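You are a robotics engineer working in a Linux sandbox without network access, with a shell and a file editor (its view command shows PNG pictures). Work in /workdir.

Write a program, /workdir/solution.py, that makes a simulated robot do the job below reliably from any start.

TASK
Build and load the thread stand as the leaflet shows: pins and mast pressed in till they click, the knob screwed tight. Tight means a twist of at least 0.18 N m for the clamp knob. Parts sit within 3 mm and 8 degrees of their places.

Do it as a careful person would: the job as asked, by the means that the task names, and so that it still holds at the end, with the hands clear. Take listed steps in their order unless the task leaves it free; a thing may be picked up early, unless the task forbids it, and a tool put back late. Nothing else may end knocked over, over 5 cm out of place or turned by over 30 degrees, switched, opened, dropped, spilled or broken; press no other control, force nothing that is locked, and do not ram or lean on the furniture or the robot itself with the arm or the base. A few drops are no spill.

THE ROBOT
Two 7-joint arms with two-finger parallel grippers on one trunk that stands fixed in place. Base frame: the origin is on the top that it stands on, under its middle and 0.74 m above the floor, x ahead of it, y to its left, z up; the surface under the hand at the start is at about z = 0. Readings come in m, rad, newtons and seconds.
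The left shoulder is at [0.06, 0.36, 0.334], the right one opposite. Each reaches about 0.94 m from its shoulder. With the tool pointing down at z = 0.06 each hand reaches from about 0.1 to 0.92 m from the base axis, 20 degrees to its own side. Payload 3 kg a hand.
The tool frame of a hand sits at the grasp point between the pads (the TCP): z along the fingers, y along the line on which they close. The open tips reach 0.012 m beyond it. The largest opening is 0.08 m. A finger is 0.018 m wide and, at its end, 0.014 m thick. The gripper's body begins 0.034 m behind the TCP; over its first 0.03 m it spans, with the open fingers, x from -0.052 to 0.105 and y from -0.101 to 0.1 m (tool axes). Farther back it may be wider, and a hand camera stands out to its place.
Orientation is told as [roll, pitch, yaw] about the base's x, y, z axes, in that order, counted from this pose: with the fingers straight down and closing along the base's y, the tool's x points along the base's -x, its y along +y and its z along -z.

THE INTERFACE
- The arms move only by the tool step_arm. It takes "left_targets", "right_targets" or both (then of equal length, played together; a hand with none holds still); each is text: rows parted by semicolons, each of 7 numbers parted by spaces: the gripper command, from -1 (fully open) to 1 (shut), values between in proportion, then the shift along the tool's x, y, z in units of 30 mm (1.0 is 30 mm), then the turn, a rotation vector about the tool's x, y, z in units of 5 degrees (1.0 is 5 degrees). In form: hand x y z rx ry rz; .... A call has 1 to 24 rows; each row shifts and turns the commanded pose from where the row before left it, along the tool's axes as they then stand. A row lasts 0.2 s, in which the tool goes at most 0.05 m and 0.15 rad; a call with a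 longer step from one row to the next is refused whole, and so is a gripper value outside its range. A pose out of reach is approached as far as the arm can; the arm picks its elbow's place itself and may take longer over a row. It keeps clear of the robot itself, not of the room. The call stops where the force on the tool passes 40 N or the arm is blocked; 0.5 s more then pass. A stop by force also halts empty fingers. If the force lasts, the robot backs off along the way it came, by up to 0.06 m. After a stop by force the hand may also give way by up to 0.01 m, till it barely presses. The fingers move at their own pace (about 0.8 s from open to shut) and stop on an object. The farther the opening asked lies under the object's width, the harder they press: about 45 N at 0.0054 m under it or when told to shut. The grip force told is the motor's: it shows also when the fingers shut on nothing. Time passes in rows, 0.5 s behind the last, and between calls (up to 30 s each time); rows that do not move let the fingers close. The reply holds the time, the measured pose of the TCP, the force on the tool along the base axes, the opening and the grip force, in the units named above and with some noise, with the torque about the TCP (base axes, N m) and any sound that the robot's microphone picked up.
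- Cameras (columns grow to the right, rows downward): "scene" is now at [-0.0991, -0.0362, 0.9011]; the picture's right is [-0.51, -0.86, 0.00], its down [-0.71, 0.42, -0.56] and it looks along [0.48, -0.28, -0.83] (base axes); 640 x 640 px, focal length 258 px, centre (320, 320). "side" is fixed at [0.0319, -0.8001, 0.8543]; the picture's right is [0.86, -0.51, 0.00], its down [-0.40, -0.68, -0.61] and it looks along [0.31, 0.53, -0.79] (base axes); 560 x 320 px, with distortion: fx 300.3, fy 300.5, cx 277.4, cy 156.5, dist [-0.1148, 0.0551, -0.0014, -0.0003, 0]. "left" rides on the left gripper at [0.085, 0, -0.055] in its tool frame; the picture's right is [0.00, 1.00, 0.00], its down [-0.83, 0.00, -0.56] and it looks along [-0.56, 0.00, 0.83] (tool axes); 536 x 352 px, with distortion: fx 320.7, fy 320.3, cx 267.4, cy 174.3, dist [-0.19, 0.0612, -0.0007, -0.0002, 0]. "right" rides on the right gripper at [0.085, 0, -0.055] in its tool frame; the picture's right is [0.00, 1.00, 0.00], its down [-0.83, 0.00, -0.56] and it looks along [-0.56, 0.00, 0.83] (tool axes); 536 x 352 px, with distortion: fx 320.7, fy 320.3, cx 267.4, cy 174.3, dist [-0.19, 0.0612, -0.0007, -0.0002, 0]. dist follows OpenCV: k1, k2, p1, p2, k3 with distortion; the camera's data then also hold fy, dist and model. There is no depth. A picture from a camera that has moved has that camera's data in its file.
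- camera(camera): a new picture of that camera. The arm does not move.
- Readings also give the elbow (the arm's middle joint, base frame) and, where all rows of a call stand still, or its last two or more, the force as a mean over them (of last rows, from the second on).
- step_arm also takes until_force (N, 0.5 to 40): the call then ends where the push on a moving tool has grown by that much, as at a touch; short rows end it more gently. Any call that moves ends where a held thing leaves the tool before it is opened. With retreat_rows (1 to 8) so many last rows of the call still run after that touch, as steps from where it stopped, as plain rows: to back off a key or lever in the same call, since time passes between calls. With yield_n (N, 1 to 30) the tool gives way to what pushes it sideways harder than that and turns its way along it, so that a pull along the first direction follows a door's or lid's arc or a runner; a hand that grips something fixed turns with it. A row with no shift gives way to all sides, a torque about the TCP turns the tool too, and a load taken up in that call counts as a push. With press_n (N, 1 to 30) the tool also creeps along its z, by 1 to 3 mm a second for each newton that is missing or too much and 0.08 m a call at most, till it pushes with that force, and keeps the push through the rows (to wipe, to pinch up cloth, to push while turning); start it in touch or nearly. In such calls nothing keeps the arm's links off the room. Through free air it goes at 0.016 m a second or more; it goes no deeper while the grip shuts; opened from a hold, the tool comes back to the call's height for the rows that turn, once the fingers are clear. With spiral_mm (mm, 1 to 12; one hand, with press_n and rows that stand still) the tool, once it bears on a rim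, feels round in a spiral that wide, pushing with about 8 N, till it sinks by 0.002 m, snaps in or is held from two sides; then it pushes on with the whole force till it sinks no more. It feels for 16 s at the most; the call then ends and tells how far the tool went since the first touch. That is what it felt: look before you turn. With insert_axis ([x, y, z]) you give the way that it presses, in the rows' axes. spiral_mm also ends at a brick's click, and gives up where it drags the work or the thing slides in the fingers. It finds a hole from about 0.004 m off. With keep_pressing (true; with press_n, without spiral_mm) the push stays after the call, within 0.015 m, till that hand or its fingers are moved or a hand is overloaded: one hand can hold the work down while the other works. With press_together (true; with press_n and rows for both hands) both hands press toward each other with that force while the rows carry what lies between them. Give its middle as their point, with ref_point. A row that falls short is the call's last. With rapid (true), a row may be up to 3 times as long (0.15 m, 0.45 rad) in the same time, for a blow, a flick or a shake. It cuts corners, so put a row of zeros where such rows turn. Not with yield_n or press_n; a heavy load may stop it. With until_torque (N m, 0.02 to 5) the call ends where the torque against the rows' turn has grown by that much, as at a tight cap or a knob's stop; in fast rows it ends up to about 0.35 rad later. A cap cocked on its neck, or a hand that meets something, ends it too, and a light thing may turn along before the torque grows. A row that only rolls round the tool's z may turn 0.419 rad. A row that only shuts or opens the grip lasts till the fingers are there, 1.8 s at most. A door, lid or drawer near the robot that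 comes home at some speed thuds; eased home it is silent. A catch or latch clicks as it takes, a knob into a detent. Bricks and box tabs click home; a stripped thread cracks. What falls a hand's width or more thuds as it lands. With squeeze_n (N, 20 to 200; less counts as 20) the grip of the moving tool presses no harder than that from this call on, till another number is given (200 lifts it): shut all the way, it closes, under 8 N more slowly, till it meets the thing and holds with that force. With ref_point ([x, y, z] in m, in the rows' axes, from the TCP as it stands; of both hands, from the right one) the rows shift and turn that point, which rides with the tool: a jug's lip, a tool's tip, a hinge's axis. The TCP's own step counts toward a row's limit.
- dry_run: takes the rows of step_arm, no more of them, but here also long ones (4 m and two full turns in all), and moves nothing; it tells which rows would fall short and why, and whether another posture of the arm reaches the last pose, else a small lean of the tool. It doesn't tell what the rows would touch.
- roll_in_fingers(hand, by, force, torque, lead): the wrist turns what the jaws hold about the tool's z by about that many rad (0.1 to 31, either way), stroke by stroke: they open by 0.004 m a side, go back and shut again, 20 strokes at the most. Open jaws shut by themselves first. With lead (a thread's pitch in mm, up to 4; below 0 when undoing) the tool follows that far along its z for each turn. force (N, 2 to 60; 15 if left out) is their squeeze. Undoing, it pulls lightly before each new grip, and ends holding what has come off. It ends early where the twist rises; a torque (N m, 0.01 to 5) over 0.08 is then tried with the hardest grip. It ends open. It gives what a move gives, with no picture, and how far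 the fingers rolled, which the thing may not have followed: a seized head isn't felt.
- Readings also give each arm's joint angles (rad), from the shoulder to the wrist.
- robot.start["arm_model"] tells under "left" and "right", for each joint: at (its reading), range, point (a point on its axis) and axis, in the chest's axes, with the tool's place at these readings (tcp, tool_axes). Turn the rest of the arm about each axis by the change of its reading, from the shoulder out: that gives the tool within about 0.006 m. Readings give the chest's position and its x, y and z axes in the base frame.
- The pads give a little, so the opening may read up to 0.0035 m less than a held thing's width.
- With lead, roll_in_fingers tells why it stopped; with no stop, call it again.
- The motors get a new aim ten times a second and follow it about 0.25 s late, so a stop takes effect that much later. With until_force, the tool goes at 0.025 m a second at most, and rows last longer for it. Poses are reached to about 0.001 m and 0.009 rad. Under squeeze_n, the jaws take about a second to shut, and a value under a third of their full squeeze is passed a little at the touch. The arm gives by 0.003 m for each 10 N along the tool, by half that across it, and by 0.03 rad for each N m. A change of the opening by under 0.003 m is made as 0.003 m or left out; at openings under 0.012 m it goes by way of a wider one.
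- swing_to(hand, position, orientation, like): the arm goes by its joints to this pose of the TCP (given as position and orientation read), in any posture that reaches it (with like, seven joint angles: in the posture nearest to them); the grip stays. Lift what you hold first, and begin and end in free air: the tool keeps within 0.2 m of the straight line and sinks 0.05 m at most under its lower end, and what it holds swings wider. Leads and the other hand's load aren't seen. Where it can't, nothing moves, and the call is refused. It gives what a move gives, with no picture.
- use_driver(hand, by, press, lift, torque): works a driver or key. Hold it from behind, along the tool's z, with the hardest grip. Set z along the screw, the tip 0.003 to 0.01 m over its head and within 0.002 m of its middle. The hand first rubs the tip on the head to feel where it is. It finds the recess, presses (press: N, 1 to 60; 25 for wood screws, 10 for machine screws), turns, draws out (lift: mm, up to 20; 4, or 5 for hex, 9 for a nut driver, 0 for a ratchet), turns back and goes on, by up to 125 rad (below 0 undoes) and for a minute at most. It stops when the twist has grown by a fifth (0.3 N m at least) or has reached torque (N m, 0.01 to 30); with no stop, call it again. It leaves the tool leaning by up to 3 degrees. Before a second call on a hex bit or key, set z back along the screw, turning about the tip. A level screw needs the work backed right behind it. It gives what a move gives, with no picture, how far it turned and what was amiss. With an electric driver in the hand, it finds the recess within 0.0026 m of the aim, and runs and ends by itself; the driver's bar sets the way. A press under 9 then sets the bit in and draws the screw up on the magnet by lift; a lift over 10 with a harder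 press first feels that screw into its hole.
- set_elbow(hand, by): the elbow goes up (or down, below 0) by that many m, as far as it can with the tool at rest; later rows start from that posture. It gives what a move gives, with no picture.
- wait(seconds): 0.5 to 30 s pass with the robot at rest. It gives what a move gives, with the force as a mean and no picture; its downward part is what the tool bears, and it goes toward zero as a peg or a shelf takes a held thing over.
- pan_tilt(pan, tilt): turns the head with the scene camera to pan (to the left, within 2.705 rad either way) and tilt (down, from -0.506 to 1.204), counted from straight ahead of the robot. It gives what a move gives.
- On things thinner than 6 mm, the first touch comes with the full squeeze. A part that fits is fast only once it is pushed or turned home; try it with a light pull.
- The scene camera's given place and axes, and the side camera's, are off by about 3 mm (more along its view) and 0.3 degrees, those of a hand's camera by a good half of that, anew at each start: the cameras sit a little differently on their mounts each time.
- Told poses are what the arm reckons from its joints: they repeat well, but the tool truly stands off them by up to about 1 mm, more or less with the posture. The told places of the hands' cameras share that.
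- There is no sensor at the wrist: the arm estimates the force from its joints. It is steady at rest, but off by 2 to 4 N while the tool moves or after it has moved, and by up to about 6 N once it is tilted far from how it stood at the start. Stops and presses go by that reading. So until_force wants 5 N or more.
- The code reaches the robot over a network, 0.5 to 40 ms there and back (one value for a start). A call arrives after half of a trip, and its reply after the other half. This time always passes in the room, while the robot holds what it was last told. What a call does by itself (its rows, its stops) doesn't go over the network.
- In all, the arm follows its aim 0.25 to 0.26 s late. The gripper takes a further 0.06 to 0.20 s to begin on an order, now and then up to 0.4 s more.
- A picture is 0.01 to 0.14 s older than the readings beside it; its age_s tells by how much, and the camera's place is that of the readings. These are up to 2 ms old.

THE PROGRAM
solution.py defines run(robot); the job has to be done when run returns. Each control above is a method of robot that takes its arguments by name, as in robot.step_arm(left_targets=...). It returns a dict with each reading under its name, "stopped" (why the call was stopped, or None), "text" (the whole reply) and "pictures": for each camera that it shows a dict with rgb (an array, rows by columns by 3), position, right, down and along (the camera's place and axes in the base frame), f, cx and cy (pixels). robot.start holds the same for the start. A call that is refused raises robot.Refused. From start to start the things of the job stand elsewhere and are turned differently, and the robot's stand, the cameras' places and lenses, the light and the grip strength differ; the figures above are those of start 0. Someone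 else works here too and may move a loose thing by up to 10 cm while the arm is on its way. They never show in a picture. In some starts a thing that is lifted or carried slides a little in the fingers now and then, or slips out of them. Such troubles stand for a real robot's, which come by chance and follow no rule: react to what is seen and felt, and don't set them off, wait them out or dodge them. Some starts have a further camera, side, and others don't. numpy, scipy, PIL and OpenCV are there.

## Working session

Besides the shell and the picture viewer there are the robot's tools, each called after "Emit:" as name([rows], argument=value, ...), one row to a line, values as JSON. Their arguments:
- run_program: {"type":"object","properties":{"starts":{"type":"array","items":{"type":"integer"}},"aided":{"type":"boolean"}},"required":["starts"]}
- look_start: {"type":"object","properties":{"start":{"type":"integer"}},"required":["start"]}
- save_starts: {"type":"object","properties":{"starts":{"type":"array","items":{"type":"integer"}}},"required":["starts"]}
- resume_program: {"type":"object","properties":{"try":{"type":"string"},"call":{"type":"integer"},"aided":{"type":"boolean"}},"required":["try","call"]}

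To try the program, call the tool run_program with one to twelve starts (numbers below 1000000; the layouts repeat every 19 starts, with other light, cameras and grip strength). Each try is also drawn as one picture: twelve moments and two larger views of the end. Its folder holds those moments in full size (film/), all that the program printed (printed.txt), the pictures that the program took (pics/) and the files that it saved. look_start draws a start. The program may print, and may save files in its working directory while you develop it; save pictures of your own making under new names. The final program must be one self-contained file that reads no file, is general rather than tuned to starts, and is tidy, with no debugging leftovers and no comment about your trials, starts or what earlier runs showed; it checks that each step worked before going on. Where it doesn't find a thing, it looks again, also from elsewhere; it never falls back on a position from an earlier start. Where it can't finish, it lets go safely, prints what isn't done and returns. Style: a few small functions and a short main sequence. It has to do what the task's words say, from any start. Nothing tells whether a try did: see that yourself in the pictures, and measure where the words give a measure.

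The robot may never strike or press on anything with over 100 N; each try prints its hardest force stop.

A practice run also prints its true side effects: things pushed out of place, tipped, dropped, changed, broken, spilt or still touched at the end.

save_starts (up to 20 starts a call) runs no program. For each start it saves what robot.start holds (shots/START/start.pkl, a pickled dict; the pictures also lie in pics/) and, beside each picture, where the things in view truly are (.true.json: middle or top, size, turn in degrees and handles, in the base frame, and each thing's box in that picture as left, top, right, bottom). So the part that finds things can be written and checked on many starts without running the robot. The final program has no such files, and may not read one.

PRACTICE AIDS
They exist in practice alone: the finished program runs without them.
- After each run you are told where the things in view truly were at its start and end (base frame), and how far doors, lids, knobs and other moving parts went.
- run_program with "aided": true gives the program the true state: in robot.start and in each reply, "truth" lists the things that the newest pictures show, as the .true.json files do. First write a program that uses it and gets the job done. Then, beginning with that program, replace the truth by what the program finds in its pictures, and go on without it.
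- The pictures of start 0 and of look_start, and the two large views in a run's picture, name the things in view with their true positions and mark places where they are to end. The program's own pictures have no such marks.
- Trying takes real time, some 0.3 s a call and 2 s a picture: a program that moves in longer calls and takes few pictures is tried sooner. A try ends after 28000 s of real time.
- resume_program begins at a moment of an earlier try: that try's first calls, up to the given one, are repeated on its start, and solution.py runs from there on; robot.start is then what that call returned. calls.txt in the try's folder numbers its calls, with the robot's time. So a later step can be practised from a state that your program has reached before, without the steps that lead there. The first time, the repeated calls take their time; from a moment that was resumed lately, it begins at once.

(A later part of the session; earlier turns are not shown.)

```bash
cd /workdir; ls dev; wc -l dev/*.py; cat v/sur3.txt | tail -40
```

```text
a_geo.py
aided1.py
b_arm.py
base.py
build.sh
c_shape.py
calls.py
d_plan.py
dims.py
downs.py
e1.py
e_see.py
f_world.py
final.sh
g_task.py
kv.py
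layouts.pkl
layouts.py
m1.py
mont.py
off.py
probe1.py
t1.py
t10.py
t11.py
t12.py
t13.py
t14.py
t15.py
t16.py
t17.py
t18.py
t19.py
t2.py
t20.py
t21.py
t3.py
t4.py
t5.py
t6.py
t7.py
t8.py
t9.py
t_lie.py
t_plan.py
t_probe.py
t_sim.py
t_sur.py
t_sur2.py
t_sur3.py
vis.py
vt.py
z_log.py
   103 dev/a_geo.py
   148 dev/aided1.py
   207 dev/b_arm.py
    93 dev/base.py
   127 dev/c_shape.py
     7 dev/calls.py
   137 dev/d_plan.py
    31 dev/dims.py
    11 dev/downs.py
    37 dev/e1.py
   168 dev/e_see.py
   248 dev/f_world.py
   257 dev/g_task.py
    14 dev/kv.py
    22 dev/layouts.py
     7 dev/m1.py
    13 dev/mont.py
    74 dev/off.py
    23 dev/probe1.py
     7 dev/t1.py
    24 dev/t10.py
    29 dev/t11.py
    10 dev/t12.py
     9 dev/t13.py
    13 dev/t14.py
    16 dev/t15.py
    10 dev/t16.py
     2 dev/t17.py
    20 dev/t18.py
     3 dev/t19.py
    11 dev/t2.py
    10 dev/t20.py
     6 dev/t21.py
     7 dev/t3.py
    14 dev/t4.py
    22 dev/t5.py
    22 dev/t6.py
     9 dev/t7.py
    12 dev/t8.py
    22 dev/t9.py
    28 dev/t_lie.py
    26 dev/t_plan.py
    39 dev/t_probe.py
    32 dev/t_sim.py
    20 dev/t_sur.py
    14 dev/t_sur2.py
    19 dev/t_sur3.py
    42 dev/vis.py
    63 dev/vt.py
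    48 dev/z_log.py
  2336 total
019_start1007 84s base 0.71/0.00 1mm | leaf 0.72/0.57 3mm | rack 0.48/0.18 1mm | tray 0.58/0.32 2mm worst 2.4 guide low 1.18 guide
019_start1008 86s base 0.68/0.00 1mm | leaf 0.72/0.52 4mm | rack 0.44/0.18 0mm | tray 0.54/0.34 2mm worst 1.3 mast low 1.20 guide
019_start1009 88s base 0.62/0.00 1mm | leaf 0.65/0.53 3mm | rack 0.44/0.22 0mm | tray 0.51/0.34 1mm worst 3.8 guide low 1.18 guide
019_start1010 113s base 0.75/0.00 1mm | leaf 0.70/0.60 3mm | rack 0.52/0.19 1mm | tray 0.54/0.34 1mm worst 4.7 guide low 1.22 guide
019_start1012 112s base 0.70/0.00 1mm | leaf 0.73/0.63 3mm | rack 0.48/0.18 1mm | tray 0.52/0.34 1mm worst 6.7 guide low 1.23 guide
019_start1013 100s base 0.66/0.00 0mm | leaf 0.62/0.51 4mm | rack 0.38/0.17 1mm | tray 0.55/0.34 3mm worst 1.7 mast low 1.25 guide
```

```bash
cd /workdir; cat dev/a_geo.py dev/b_arm.py
```

```text
"""Builds and loads the thread stand: pins, holders, cones (red, cream, blue), mast, guide, knob.

The things are found by fitting models of their edges to the pictures of the hand cameras. For each part the easiest
grasp with a free way is chosen; the part is put in by touch and checked by eye, ear or twist. After any trouble the hand
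is freed, the table is surveyed again and the step is tried anew.

Poses are 4 x 4 matrices in the base frame. A thing's frame lies in the middle of its foot. Units: m, rad, N.
"""
from collections import namedtuple
from contextlib import suppress
from functools import lru_cache, partial
from itertools import islice

import cv2
import numpy as np
from scipy.spatial.distance import cdist
from scipy.spatial.transform import Rotation

# ---------------------------------------------------------------- geometry

UP = np.array([0.0, 0.0, 1.0])
DOWN = np.diag([-1.0, 1.0, -1.0])  # the tool's axes at orientation zero


class Retry(Exception):
    """A step went wrong in a way that a fresh look and another go may cure."""


def unit(v):
    return v / np.maximum(np.linalg.norm(v, axis=-1, keepdims=True), 1e-12)


def turn(vector):
    return Rotation.from_rotvec(vector).as_matrix()


def spin(angle):
    return turn([0, 0, angle])


def wrap(angle):
    return (angle + np.pi) % (2 * np.pi) - np.pi


def pose(p=(0, 0, 0), R=np.eye(3)):
    T = np.eye(4)
    T[:3, :3], T[:3, 3] = R, p
    return T


def inv(T):
    return np.linalg.inv(T)


def apply(T, points):
    return np.asarray(points) @ T[:3, :3].T + T[:3, 3]


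def raised(T, by):
    return pose(T[:3, 3] + by * UP, T[:3, :3])


def heading(T):
    return np.arctan2(T[1, 0], T[0, 0])


def lies(T):
    return T[2, 2] < 0.5


def gap(A, B):
    """Distance and angle between two poses."""
    return (np.linalg.norm(A[:3, 3] - B[:3, 3]),
            Rotation.from_matrix(A[:3, :3].T @ B[:3, :3]).magnitude())


def close(A, B, distance, angle=4):
    return bool(np.all(np.less(gap(A, B), (distance, angle))))


def aim(yaw, lean=0.0):
    """Tool axes: fingers down, leaning toward the camera's side by `lean`, turned by `yaw`."""
    return spin(yaw) @ turn([0, lean, 0]) @ DOWN


def beads(a, b, radius, pitch=0.01):
    """A row of balls (x, y, z, radius) from a to b."""
    n = int(np.ceil(np.linalg.norm(np.subtract(b, a)) / pitch)) + 1
    return np.c_[np.linspace(a, b, n), np.linspace(*np.broadcast_to(radius, 2), n)]


def bead_ring(radius, z, size):
    a = np.arange(16) * np.pi / 8
    return np.c_[radius * np.cos(a), radius * np.sin(a), np.full(16, z), np.full(16, size)]


def bead_frame(hx, hy, z, size):
    c = [(hx, hy, z), (-hx, hy, z), (-hx, -hy, z), (hx, -hy, z)]
    return np.vstack([beads(c[i - 1], c[i], size, 2 * size) for i in range(4)])


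def moved(T, balls):
    return np.c_[apply(T, balls[:, :3]), balls[:, 3]]


# ---------------------------------------------------------------- arms

HAND = np.array([  # boxes in the tool frame: x from, x to, y from, y to, z from, z to
    [-0.023, 0.023, -0.102, 0.102, -0.060, -0.034], [-0.032, 0.032, -0.104, 0.104, -0.160, -0.055],
    [-0.053, -0.03, -0.020, 0.020, -0.085, -0.045], [0.078, 0.116, -0.018, 0.018, -0.088, -0.048],
    [0.030, 0.085, -0.010, 0.010, -0.105, -0.068], [-0.05, 0.05, -0.05, 0.05, -0.300, -0.105]])
CAMERA_AT, CAMERA_ALONG = np.array([0.085, 0, -0.055]), np.array([-0.5628, 0, 0.8266])
WRIST = 0.21  # from the TCP back to the wrist
SLIDE = 0.018  # how far a load may slide down in the fingers
CHANCE = np.random.default_rng(0)


def hand_boxes(opening):
    """Middles and half sizes of the hand's boxes, the four of the fingers last."""
    h = opening / 2
    fingers = np.array([[-0.009, 0.009, h, h + 0.014, -0.012, 0.012],
                        [-0.011, 0.011, h + 0.003, h + 0.027, -0.036, -0.012]])
    boxes = np.vstack([HAND, fingers, fingers[:, [0, 1, 3, 2, 4, 5]] * [1, 1, -1, -1, 1, 1]])
    return (boxes[:, 1::2] + boxes[:, ::2]) / 2, (boxes[:, 1::2] - boxes[:, ::2]) / 2


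def apart(a, b):
    """Least distance between two sets of balls."""
    return (cdist(a[:, :3], b[:, :3]) - a[:, 3:] - b[:, 3]).min(initial=1)


class Arm:
    """One arm: its readings, the pose and opening last commanded, its last way, and how its camera sits on the hand."""

    def __init__(self, robot, readings, side):
        self.robot, self.readings, self.side = robot, readings, side
        self.sign = 1 if side == 'left' else -1
        model = robot.start['arm_model'][side]
        self.shoulder = np.add(robot.start['chest position'], model['point'][0])
        self.opening, self.command, self.mount, self.heard, self.trail = 0.08, self.pose, np.eye(4), '', []

    def call(self, control, **arguments):
        try:
            reply = getattr(self.robot, control)(**arguments)
        except self.robot.Refused as refusal:
            raise Retry(str(refusal)) from refusal
        self.readings.update(reply)
        self.heard += reply['text']
        log_call(self, control, arguments, reply)  # DEV
        return reply

    @property
    def pose(self):
        angles = self.readings[self.side + '_orientation']
        return pose(self.readings[self.side + '_position'], Rotation.from_euler('xyz', angles).as_matrix() @ DOWN)

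    @property
    def width(self):
        return self.readings[self.side + '_gripper_width']

    @property
    def holds(self):
        return self.width > 0.004 and self.readings[self.side + '_gripper_force'] > 5

    def polar(self, T):
        """A pose as the arm feels it: the wrist's bearing and radius, height, twist and tilt."""
        wrist = apply(T, [0, 0, -WRIST]) - self.shoulder
        bearing = np.arctan2(wrist[1], wrist[0])
        _, _, z, w = Rotation.from_matrix(T[:3, :3] @ DOWN).as_quat()
        yaw = 2 * np.arctan2(z, w)
        tilt = Rotation.from_matrix(spin(-yaw) @ T[:3, :3] @ DOWN).as_rotvec()
        twist = wrap(yaw - bearing + self.sign * np.pi / 4)
        return np.array([bearing, np.hypot(*wrist[:2]), T[2, 3], twist, tilt[0], tilt[1]])

    def from_polar(self, v):
        R = spin(v[3] + v[0] - self.sign * np.pi / 4) @ turn([v[4], v[5], 0]) @ DOWN
        xy = self.shoulder[:2] + v[1] * np.array([np.cos(v[0]), np.sin(v[0])]) + WRIST * R[:2, 2]
        return pose([*xy, v[2]], R)

    def strain(self, T):
        """0 for an easy pose, 1 or more for one at the limits of the arm."""
        _, radius, _, twist, tx, ty = self.polar(T)
        wrist = apply(T, [0, 0, -WRIST]) - self.shoulder
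        folded = np.hypot(radius - 0.088, max(0, wrist[2] - 0.04))
        return max(0, (0.245 - folded) / 0.07, (0.27 - radius) / 0.065, (np.linalg.norm(wrist) - 0.68) / 0.11,
                   (abs(twist) - 1.9) / 0.85, (np.hypot(tx, ty) - 0.65) / 0.4)

    def forearm(self, T):
        """Balls round the wrist and forearm, the elbow being up."""
        wrist, z = apply(T, [0, 0, -WRIST]), T[:3, 2]
        side = unit(np.cross(UP, wrist - self.shoulder))
        wrist = wrist - 0.088 * unit(np.cross(z, side))
        span = min(np.linalg.norm(wrist - self.shoulder), 0.71)
        along, out = (span ** 2 - 0.0476) / (2 * span), unit(wrist - self.shoulder)
        elbow = self.shoulder + along * out + np.sqrt(max(0.1067 - along ** 2, 0)) * np.cross(out, side)
        return np.vstack([beads(wrist + s * side, elbow + s * side, 0.06, 0.06) for s in (-0.04, 0.04)])

    def clearance(self, T, opening, balls, load=None):
        """Least distance from the arm at T, and from the balls of its load, to the table and the room's balls."""
        middle, half = hand_boxes(opening)
        near = balls[np.linalg.norm(balls[:, :3] - apply(T, [0, 0, -0.1]), axis=1) < 0.3]
        tall = balls[(balls[:, 2] > 0.07) & (np.linalg.norm(balls[:, :2] - self.shoulder[:2], axis=1) > 0.01)]
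        local = (near[:, :3] - T[:3, 3]) @ T[:3, :3]
        hand = np.linalg.norm(np.maximum(np.abs(local[:, None] - middle) - half, 0), axis=2) - near[:, 3:]
        lowest = (apply(T, middle)[:, 2] - half @ np.abs(T[2, :3]))[:len(HAND)].min() - 0.005
        return min(hand.min(initial=1), lowest, apart(self.forearm(T), tall), 1 if load is None else apart(moved(T, load), balls))

    def sweep(self, corners, pitch):
        """Poses from the first corner through the others, round the shoulder, the wrist twisting the way that it can."""
        for A, B in zip(corners, corners[1:]):
            a, b = self.polar(A), self.polar(B)
            n = int(max(gap(A, B)[0], np.abs(b - a)[3:].max() / 4) / pitch) + 1
            yield from map(self.from_polar, np.linspace(a, b, n + 1)[1:])

    def winding(self, A, B):
        """Corners between A and B, drawn at random: up, out and higher, over, in and down."""
        z = CHANCE.uniform(0.15, 0.46)
        top, brink = (raised(T, CHANCE.uniform(0, max(0, z - T[2, 3]))) for T in (A, B))
        bends = [v * [1, 1, 0, 1, *[CHANCE.random()] * 2] + [CHANCE.normal(0, 0.15), CHANCE.uniform(-0.06, 0.14), z, 0, 0, 0]
                 for v in map(self.polar, (A, B))]
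        return [top, *map(self.from_polar, bends), brink]

    def ways(self, A, B, balls, opening, load, margin):
        """Corners of ways from A to B that are free even if the load should slide down: the lowest plain one, then others."""
        def clear(corners, room):
            return all(self.strain(T) < limit and self.clearance(T, opening, balls, load) > room for T in self.sweep(corners, 0.03))

        def free(way):
            return (clear(way[-1:] * 2, margin) and clear(way[:1] + way, margin)
                    and clear([A, way[0]], start) and clear([way[-1], B], end))

        load = None if load is None else np.vstack([load, load - [*SLIDE * A[2, :3], 0]])
        start, end = (min(margin / 3, self.clearance(T, opening, balls, load) - 0.003) for T in (A, B))
        limit = max(1, self.strain(A), self.strain(B)) + 0.05
        plain = ([raised(T, z - T[2, 3]) for T in (A, B)] for z in np.arange(max(A[2, 3], B[2, 3]), 0.48, 0.02))
        yield from islice(filter(free, plain), 1)
        yield from filter(free, (self.winding(A, B) for _ in range(300)))

    def rows(self, way, step, angle):
        """The rows that lead through the poses, each with the pose at its end."""
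        grip, A = np.clip(1 - self.opening / 0.04, -1, 1), self.command
        for B in way:
            shift, vector = B[:3, 3] - A[:3, 3], Rotation.from_matrix(A[:3, :3].T @ B[:3, :3]).as_rotvec()
            n = int(max(np.linalg.norm(shift) / step, np.linalg.norm(vector) / angle)) + 1
            for _ in range(n):
                row = ' '.join('%.5f' % v for v in (grip, *shift @ A[:3, :3] / n / 0.03, *np.degrees(vector) / n / 5))
                A = pose(A[:3, 3] + shift / n, A[:3, :3] @ turn(vector / n))
                yield row, A

    def reaches(self, corners):
        """Whether the robot's own dry run finds the way through the corners in reach and clear of itself."""
        ways = (list(self.sweep([self.command] + corners, 0.06 * 1.3 ** k)) for k in range(20))
        rows = self.rows(next(way for way in ways if len(way) <= 24), 2.0, 3.2)
        try:
            reply = self.robot.dry_run(**{self.side + '_targets': ';'.join(row for row, _ in rows)})
        except self.robot.Refused:
            note('refused')  # DEV
            return False
        note('dry', self.side, reply['text'][:150]) if 'short' in reply['text'] else 0  # DEV
        return 'short' not in reply['text']

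    def follow(self, way, step=0.045, **options):
        """Moves through the poses, till it is stopped or falls short; returns the last reply."""
        rows = list(self.rows(way, step, 0.14))
        for i in range(0, len(rows), 24):
            texts, poses = zip(*rows[i:i + 24])
            reply = self.call('step_arm', **{self.side + '_targets': ';'.join(texts)}, **options)
            if reply['stopped'] or not close(self.pose, poses[-1], 0.015, 0.08):
                break
        self.command = poses[-1]
        if 'measured one' in reply['text'] or not close(self.pose, self.command, 1, 0.03):
            self.command = self.pose
        elif reply['stopped'] or 'press_n' in options or not close(self.pose, self.command, 0.005):
            self.command = pose(self.pose[:3, 3], self.command[:3, :3])
        if 'left the tool' in (reply['stopped'] or ''):
            raise Retry('it slipped out of the fingers')
        return reply

    def move(self, way, step=0.045):
        reply = self.follow(way, step)
        if reply['stopped'] or not close(self.pose, way[-1], 0.015, 0.08):
            raise Retry('the %s arm did not get there (%s)' % (self.side, reply['stopped'] or 'out of reach'))

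    def back_up(self):
        """Goes a few steps back along the last way. Tells whether any of it was left."""
        here = np.argmin([gap(T, self.pose)[0] for T in self.trail] or 0)
        way, self.trail = self.trail[max(0, here - 3):here + 1], self.trail[:max(0, here - 3)]
        note('back up', len(way))  # DEV
        if way:
            self.follow(way[::-1], 0.015, until_force=15)
        return bool(way)

    def descend(self, T, heights, force=6, tip=(0, 0, 0), step=0.005):
        """Comes down through these heights over T till it bears on something, each step taking out the last one's error
        at the point `tip` of the tool's frame."""
        for goal in (raised(T, height) for height in heights):
            if self.follow([goal], step, until_force=force)['stopped']:
                break
            error = apply(self.pose, tip) - apply(goal, tip)
            steps_log(error)  # DEV
            self.command = pose(goal[:3, 3] + error, goal[:3, :3])
        self.command = pose(self.pose[:3, 3], self.command[:3, :3])

    def grip(self, opening, **options):
        self.opening = opening
        return self.follow([self.command], **options)

    def press(self, force, **options):
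        """Presses straight down."""
        return self.follow([self.command] * 5, press_n=force, insert_axis=list(-self.command[2, :3]), **options)
```

```bash
cd /workdir; cat dev/c_shape.py dev/e_see.py
```

```text
# ---------------------------------------------------------------- shapes of the things

# Places on the base (bosses for the pins, socket for the mast) and on the rack, the tray that holds pins and mast.
PITCH, PIN_Y, MAST_Y = 0.085, -0.0198, 0.0435
BOSSES = [(x, PIN_Y) for x in (-PITCH, 0, PITCH)]
SLEEVES, SOCKET = [(x, 0.045) for x in (-0.095, -0.035, 0.025)], (0.095, 0.045)
RESTS = [(x, -0.06) for x in (-0.095, 0.025)]
TRAY_RIM = bead_frame(0.1375, 0.0928, 0.009, 0.003)
BALLS = {  # the room that each thing takes up
    'pin': beads((0, 0, 0.005), (0, 0, 0.087), 0.0055, 0.006),
    'holder': np.vstack([bead_ring(0.024, 0.002, 0.004), bead_ring(0.009, 0.024, 0.006), [[0, 0, 0.014, 0.015]]]),
    'cone': np.vstack([beads((0, 0, 0.027), (0, 0, 0.074), (0.027, 0.022)), bead_ring(0.02, 0.008, 0.008),
                       bead_ring(0.013, 0.091, 0.005), bead_ring(0.008, 0.1, 0.003)]),
    'mast': np.vstack([beads((0, 0, 0.009), (0, 0, 0.2), 0.009), beads((0, 0, 0.2), (0, 0, 0.219), 0.004)]),
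    'guide': np.vstack([beads((-0.09, y, 0.006), (0.09, y, 0.006), 0.006) for y in (-0.005, 0.005)]
                       + [beads((x, -0.012, 0.006), (x, -0.064, 0.006), (0.002, 0.006)) for x in (-PITCH, 0, PITCH)]),
    'knob': bead_ring(0.007, 0.009, 0.009),
    'tray': TRAY_RIM,
    'rack': np.vstack([TRAY_RIM, [[*SOCKET, 0.014, 0.015]], [[*at, 0.006, 0.012] for at in SLEEVES]]
                      + [beads((x, y - 0.012, 0.01), (x, y + 0.012, 0.01), 0.003, 0.005) for x, y in RESTS]),
    'base': np.vstack([bead_frame(0.128, 0.06, 0.006, 0.006), [[0, MAST_Y, 0.024, 0.018]],
                       [[x, PIN_Y, 0.012, 0.014] for x in (-PITCH, 0, PITCH)]]),
    'leaflet': np.vstack([beads((0.015, y, 0), (0.208, y, 0.262), 0.018, 0.025) for y in np.linspace(-0.215, 0.215, 18)]),
}
PLATES = {'tray': (0.137, 0.092, 0.004), 'rack': (0.137, 0.092, 0.004), 'base': (0.134, 0.066, 0.012)}  # half sizes and top
TOPPLED = {'cone': turn([0, np.pi / 2 + 0.094, 0]), 'pin': turn([0, np.pi / 2, 0])}  # how these parts lie once they have fallen


def loop(hx, hy, z, at=(0, 0), corner=0.0):
    """A level rectangle with rounded corners."""
    k = 8 if corner else 1
    a = (np.arange(4 * k) + 0.5) * np.pi / 2 / k
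    rim = np.c_[np.cos(a), np.sin(a)]
    xy = np.sign(rim) * [hx - corner, hy - corner] + corner * rim / np.cos(np.pi / 4 / k) + at
    return np.c_[xy, np.full(4 * k, z)]


def ring(r, z, at=(0, 0)):
    return loop(r, r, z, at, r)


def lathe(*profile, at=(0, 0)):
    return [ring(r, z, at) for r, z in profile]


def drum(r, z0, z1, at=(0, 0)):
    return lathe((r, z0), (r, z1), at=at)


def block(hx, hy, z0, z1, at=(0, 0), corner=0.0):
    return [loop(hx, hy, z, at, corner) for z in (z0, z1)]


class Shape:
    """Convex solids, each a stack of loops, and lines drawn on them; kept as points along their edges."""

    def __init__(self, solids, lines=(), spots=(), pitch=0.003):
        self.planes, self.spots, edges = [], np.reshape(spots, (-1, 3)), []
        for loops in map(np.array, solids):
            sides = unit(np.cross(np.roll(loops, -1, 1)[:-1] - loops[:-1], loops[1:] - loops[:-1]))
            faces = np.concatenate([0 * sides[:1] - UP, sides, 0 * sides[:1] + UP])
            anchors = np.concatenate([loops[:1], loops])
            self.planes.append(np.unique(np.dstack([faces, (faces * anchors).sum(2)]).reshape(-1, 4).round(9), axis=0))
            for k, i in np.ndindex(loops.shape[:2]):
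                edges.append((loops[k, i - 1], loops[k, i], faces[k, i - 1], faces[k + 1, i - 1], False))
                if k:
                    edges.append((loops[k - 1, i], loops[k, i], faces[k, i - 1], faces[k, i], False))
        for line in lines:
            face = UP if line[0, 2] > 0 else -UP
            edges += [(line[i - 1], line[i], face, face, True) for i in range(len(line))]
        rows = []
        for a, b, one, other, drawn in edges:
            length = np.linalg.norm(b - a)
            n = max(1, round(length / pitch))
            rows += [[*(a + (b - a) * (i + 0.5) / n), *(b - a) / length, *one, *other, drawn or one @ other < 0.4, length / n]
                     for i in range(n)]
        rows = np.array(rows)
        self.points, self.along, self.one, self.other = np.split(rows[:, :12], 4, axis=1)
        self.sharp, self.length = rows[:, 12] > 0, rows[:, 13]
        self.middle = (self.points.min(0) + self.points.max(0)) / 2
        self.radius = np.linalg.norm(self.points - self.middle, axis=1).max()

    def hides(self, points, eye):
        """Which of the points the solids hide from the eye, all in the shape's own frame."""
        hidden = np.zeros(len(points), bool)
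        near = np.linalg.norm(np.cross(unit(points - eye), self.middle - eye), axis=1) < self.radius
        for planes in self.planes if near.any() else ():
            start = points[near] @ planes[:, :3].T - planes[:, 3] + 0.0002
            slope = (eye - points[near]) @ planes[:, :3].T + 1e-12
            enter = np.where(slope < 0, -start / slope, 0).max(1)
            leave = np.where(slope > 0, -start / slope, 1).min(1)
            hidden[near] |= np.maximum(enter, 0) < np.minimum(leave, 1)
        return hidden

    def outline(self, eye):
        """Indices of the edge points that show from the eye."""
        sight = eye - self.points
        one, other = (sight * self.one).sum(1) > 0, (sight * self.other).sum(1) > 0
        drawn = np.flatnonzero((one != other) | (one & other & self.sharp))
        return drawn[~self.hides(self.points[drawn], eye)]


SHAPES = {  # solids, drawn lines, and spots that show the thing's colour
    'base': Shape([block(0.1344, 0.0662, 0.002, 0.0113, corner=0.031), block(0.0133, 0.0103, 0.0113, 0.0377, (0, MAST_Y))]
                  + [drum(0.0117, 0.0113, 0.0235, at) for at in BOSSES],
                  [loop(0.0082, 0.0052, 0.0377, (0, MAST_Y))] + [ring(0.0052, 0.0235, at) for at in BOSSES],
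                  [(x, y, 0.012) for x in (-0.11, -0.045, 0.045, 0.11) for y in (-0.04, 0.04)]),
    'tray': Shape([block(0.139, 0.0943, 0.001, 0.004, corner=0.01)], [loop(0.139, 0.0943, 0.011, corner=0.01)],
                  [(x, y, 0.004) for x in (-0.12, -0.06, 0, 0.06, 0.12) for y in (-0.07, 0, 0.07)], 0.006),
    'rack': Shape([block(0.0085, 0.0116, 0.004, 0.0264, SOCKET)] + [drum(0.0105, 0.004, 0.0156, at) for at in SLEEVES]
                  + [block(0.003, 0.014, 0.004, 0.013, at) for at in RESTS]),
    'pin': Shape([drum(0.0049, 0, 0.091)]),
    'holder': Shape([drum(0.0278, 0, 0.0046), lathe((0.0147, 0.0046), (0.013, 0.03))],
                    [ring(0.0054, 0.03), ring(0.0054, 0)], ring(0.021, 0.005)[::4]),
    'cone': Shape([lathe((0.0245, 0), (0.0277, 0.011), (0.0204, 0.088), (0.0169, 0.096)),
                   lathe((0.0117, 0.096), (0.011, 0.1028))], [ring(0.0084, 0.1028), ring(0.0169, 0.096)], ring(0.0225, 0.07)[::4]),
    'mast': Shape([block(0.0078, 0.0047, 0, 0.2), block(0.005, 0.0035, 0.2, 0.211), drum(0.003, 0.211, 0.222)]),
    'guide': Shape([block(0.095, 0.0111, 0, 0.0115)],
                   [loop(0.0054, 0.0039, 0.0115)] + [ring(0.0074, 0.006, (x, -0.0635))[::2] for x in (-PITCH, 0, PITCH)]
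                   + [loop(0.0009, 0.022, 0.006, (x, -0.034)) for x in (-PITCH, 0, PITCH)],
                   [(x, 0, 0.012) for x in (-0.08, -0.06, -0.04, -0.02, 0.02, 0.04, 0.06, 0.08)]),
    'knob': Shape([drum(0.0143, 0.003, 0.0165)], spots=ring(0.009, 0.017)[::4]),
    'leaflet': Shape([[loop(0.001, 0.21, 0), loop(0.001, 0.21, 0.265, (0.193, 0))]], pitch=0.01,
                     spots=[(0.005, y, 0.01) for y in np.linspace(-0.19, 0.19, 9)]),
}


# ---------------------------------------------------------------- seeing

def sample(image, uv):
    uv = np.asarray(uv, np.float32)
    return cv2.remap(image, uv[..., 0], uv[..., 1], cv2.INTER_LINEAR)


def nudge(values):
    return pose(values[:3], turn(values[3:]))


class View:
    """A picture of a hand's camera, with its gradients and the part of it that the fingers leave free."""

    def __init__(self, picture, arm):
        self.picture, self.arm = picture, arm
        self.told = pose(picture['position'], np.column_stack([picture[k] for k in ('right', 'down', 'along')]))
        self.image = cv2.GaussianBlur(picture['rgb'].astype(np.float32), (0, 0), 0.7)
        self.dx, self.dy = (cv2.Sobel(self.image, -1, *d, scale=1 / 8) for d in ((1, 0), (0, 1)))
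        self.free = np.zeros(self.image.shape[:2], np.float32)
        self.free[3:-3, 3:-3] = 1
        corners = np.array([(x, y, z) for x in (-1, 1) for y in (-1, 1) for z in (-1, 1)])
        for middle, half in list(zip(*hand_boxes(arm.width)))[-4:]:
            uv = self.project(apply(inv(self.told) @ arm.pose, middle + corners * (half + 0.002)))
            cv2.fillConvexPoly(self.free, cv2.convexHull(uv.round().astype(np.int32)), 0)
        xx, xy, yy = (cv2.GaussianBlur((a * b).mean(2), (0, 0), 0.6)
                      for a, b in ((self.dx, self.dx), (self.dx, self.dy), (self.dy, self.dy)))
        faint = 0.5 + 0.025 * cv2.GaussianBlur(self.image.mean(2), (0, 0), 2)
        self.grain = np.dstack([xx - yy, 2 * xy]) * (self.free / (xx + yy + faint ** 2))[..., None]
        self.haze = 1.5 * cv2.GaussianBlur(self.grain, (0, 0), 2.5)
        red, green, blue = np.log(cv2.GaussianBlur(self.image, (0, 0), 1) + 2).transpose(2, 0, 1)
        self.tint = np.dstack([red - green, blue - green, green - np.median(green)])

    @property
    def pose(self):
        return self.told @ self.arm.mount

    def project(self, points):
        """Pixels of points given in the camera's frame."""
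        k1, k2, p1, p2, k3 = self.picture['dist']
        depth = np.maximum(points[..., 2], 0.005)
        x, y = points[..., 0] / depth, points[..., 1] / depth
        r = x * x + y * y
        gain = 1 + r * (k1 + r * (k2 + r * k3)) + 2 * p1 * y + 2 * p2 * x
        return np.stack([self.picture['f'] * (x * gain + p2 * r) + self.picture['cx'],
                         self.picture['fy'] * (y * gain + p1 * r) + self.picture['cy']], -1)

    def faces(self, point, margin):
        x, y, depth = apply(inv(self.pose), point)
        return abs(x) < depth + margin and abs(y) < 0.65 * depth + margin

    def edges(self, shape, T, others=()):
        """The shape's edge points that show at pose T, their normals in the picture and their lengths in pixels."""
        eye, M = self.pose[:3, 3], inv(self.pose) @ T
        i = shape.outline(apply(inv(T), eye))
        for other, where in others:
            i = i[~other.hides(apply(inv(where) @ T, shape.points[i]), apply(inv(where), eye))]
        along = (self.project(apply(M, shape.points[i] + 1e-4 * shape.along[i])) - self.project(apply(M, shape.points[i]))) / 1e-4
        return shape.points[i], unit(along)[:, ::-1] * [1, -1], np.linalg.norm(along, axis=1) * shape.length[i]

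    def agreement(self, uv, normals, hazy=False):
        """1 where a clear edge runs across the normals, 0 on plain ground, -1 where one runs along them."""
        doubled = np.c_[normals[:, 0] ** 2 - normals[:, 1] ** 2, 2 * normals[:, 0] * normals[:, 1]]
        return (sample(self.haze if hazy else self.grain, uv) * doubled[:, None]).sum(2)

    def nearest_edge(self, uv, normals, reach):
        """How far along each normal the likeliest edge lies, and how well it agrees."""
        steps = np.arange(-2.5 * reach - 0.5, 2.5 * reach + 0.6, 0.5)
        at = uv[:, None] + steps[:, None] * normals[:, None]
        slope = np.linalg.norm(sample(self.dx, at) * normals[:, None, :1] + sample(self.dy, at) * normals[:, None, 1:], axis=2)
        before, here, after = slope[:, :-2], slope[:, 1:-1], slope[:, 2:]
        merit = ((here > before) & (here >= after)) * self.agreement(at[:, 1:-1], normals).clip(0) * np.exp(-0.5 * (steps[1:-1] / reach) ** 2)
        best = np.arange(len(uv)), merit.argmax(1)
        peak = 0.25 * (before - after)[best] / np.minimum((before - 2 * here + after)[best], -1e-6)
        return steps[1:-1][best[1]] + peak.clip(-0.5, 0.5), merit[best]


def fit(shape, views, T, slack, others=(), reaches=(4, 3, 2, 1.5, 1, 1), about=None, mount_slack=0.0):
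    """Draws the shape's edges onto those in the views.

    `slack` bounds the shift and turn in the frame `about`, `mount_slack` those of the camera on its mount.
    Returns the pose, the share of its edges that was found, and the camera's correction."""
    about = pose(T[:3, 3]) if about is None else about
    scale = np.r_[slack, np.broadcast_to(mount_slack, 6)]
    free = np.flatnonzero(scale)
    x = np.zeros(12)

    def place(x):
        return about @ nudge(x[:6] * scale[:6]) @ inv(about) @ T, nudge(x[6:] * scale[6:])

    def pixels(view, points, x):
        where, mount = place(x)
        return view.project(apply(inv(view.pose @ mount) @ where, points))

    for reach in reaches:
        normal, pull, found, shown = np.eye(len(free)), -x[free], 0.0, 60.0
        for view in views:
            points, normals, lengths = view.edges(shape, place(x)[0], others)
            if len(points):
                uv = pixels(view, points, x)
                offset, merit = view.nearest_edge(uv, normals, reach)
                lengths = lengths * (sample(view.free, uv[None])[0] > 0.99)
                J = np.column_stack([((pixels(view, points, x + 0.01 * np.eye(12)[k]) - uv) * normals).sum(1) / 0.01 for k in free])
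                weighted = J.T * merit * np.minimum(lengths, 3) / 4
                normal, pull = normal + weighted @ J, pull + weighted @ offset
                found, shown = found + lengths @ merit, shown + lengths.sum()
        x[free] += np.linalg.solve(normal, pull)
    return place(x)[0], found / shown, place(x)[1]


TINTS = {  # log of red to green, of blue to green, of brightness to the table's; and how much each varies
    'base': ((-0.15, -0.11, -0.42), (0.08, 0.1, 0.45)), 'leaflet': ((0.04, -0.1, 0.2), (0.08, 0.1, 0.4)),
    'tray': ((0.03, -0.03, -0.2), (0.08, 0.09, 0.5)),
    'holder': ((0.06, -0.06, -1.3), (0.14, 0.14, 0.45)), 'knob': ((0.05, -0.05, -1.0), (0.12, 0.12, 0.4)),
    'guide': ((0.05, -0.1, 0.5), (0.08, 0.11, 0.25)), 'red cone': ((0.8, -0.18, -0.84), (0.3, 0.2, 0.6)),
    'cream cone': ((0.1, -0.21, 0.15), (0.08, 0.11, 0.35)), 'blue cone': ((-0.27, 0.22, -0.54), (0.15, 0.17, 0.6))}


def colour_match(thing, views, R, places):
    """How well, from 0 to 1, the colours in the views fit the thing at each of the places."""
    if thing.name not in TINTS:
        return np.ones(len(places))
    (usual, spread), total, shown = TINTS[thing.name], 0, 0.5
    for view in views:
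        spots = thing.shape.spots[~thing.shape.hides(thing.shape.spots, (view.pose[:3, 3] - places.mean(0)) @ R)]
        if len(spots):
            uv = view.project(apply(inv(view.pose), (spots @ R.T)[:, None] + places))
            free = sample(view.free, uv)
            total += (free * np.exp(-(((sample(view.tint, uv) - usual) / spread) ** 2).sum(2) / 4)).sum(0)
            shown += free.sum(0)
    return total / shown + np.zeros(len(places))


def edge_match(shape, views, R, places, hazy):
    """How well, from -1 to 1, the edges in the views fit the shape at each of the places, which lie close together."""
    total, shown = 0, 0
    for view in views:
        points, normals, lengths = view.edges(shape, pose(places.mean(0), R))
        if len(points):
            some = np.searchsorted(np.cumsum(lengths), (np.arange(64) + 0.5) / 64 * lengths.sum())
            uv = view.project(apply(inv(view.pose), (points[some] @ R.T)[:, None] + places))
            total += view.agreement(uv, normals[some], hazy).sum(0)
            shown += sample(view.free, uv).sum(0)
    return total / (shown + 32) + np.zeros(len(places))


def candidates(thing, views, rotations, places, count):
    """The likeliest poses of a thing that rests on one of the places, well apart from each other."""
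    big, found = thing.shape.radius > 0.08, []
    tiles = np.unique(np.floor(places[:, :2] / (0.16 if big else 0.05)), axis=0, return_inverse=True)[1].ravel()
    for tile in range(tiles.max() + 1):
        here = places[tiles == tile]
        facing = [view for view in views if view.faces(here.mean(0), 0.12)]
        for R in rotations if facing else ():
            at = here - R @ thing.shape.middle * [1, 1, 0] - (thing.shape.points @ R[2]).min() * UP * lies(R)
            colour = colour_match(thing, facing, R, at)
            at, colour = at[colour > 0.3], colour[colour > 0.3]
            if len(at):
                score = edge_match(thing.shape, facing, R, at, big or lies(R)) * colour ** 0.5
                found.append((score.max(), pose(at[score.argmax()], R)))
    best = []
    for _, T in sorted(found, key=lambda f: -f[0]):
        if len(best) < count and all(np.linalg.norm(apply(T - other, thing.shape.middle)) > 0.012 or
                                     big and gap(T, other)[1] > 0.2 for other in best):
            best.append(T)
    return best
```

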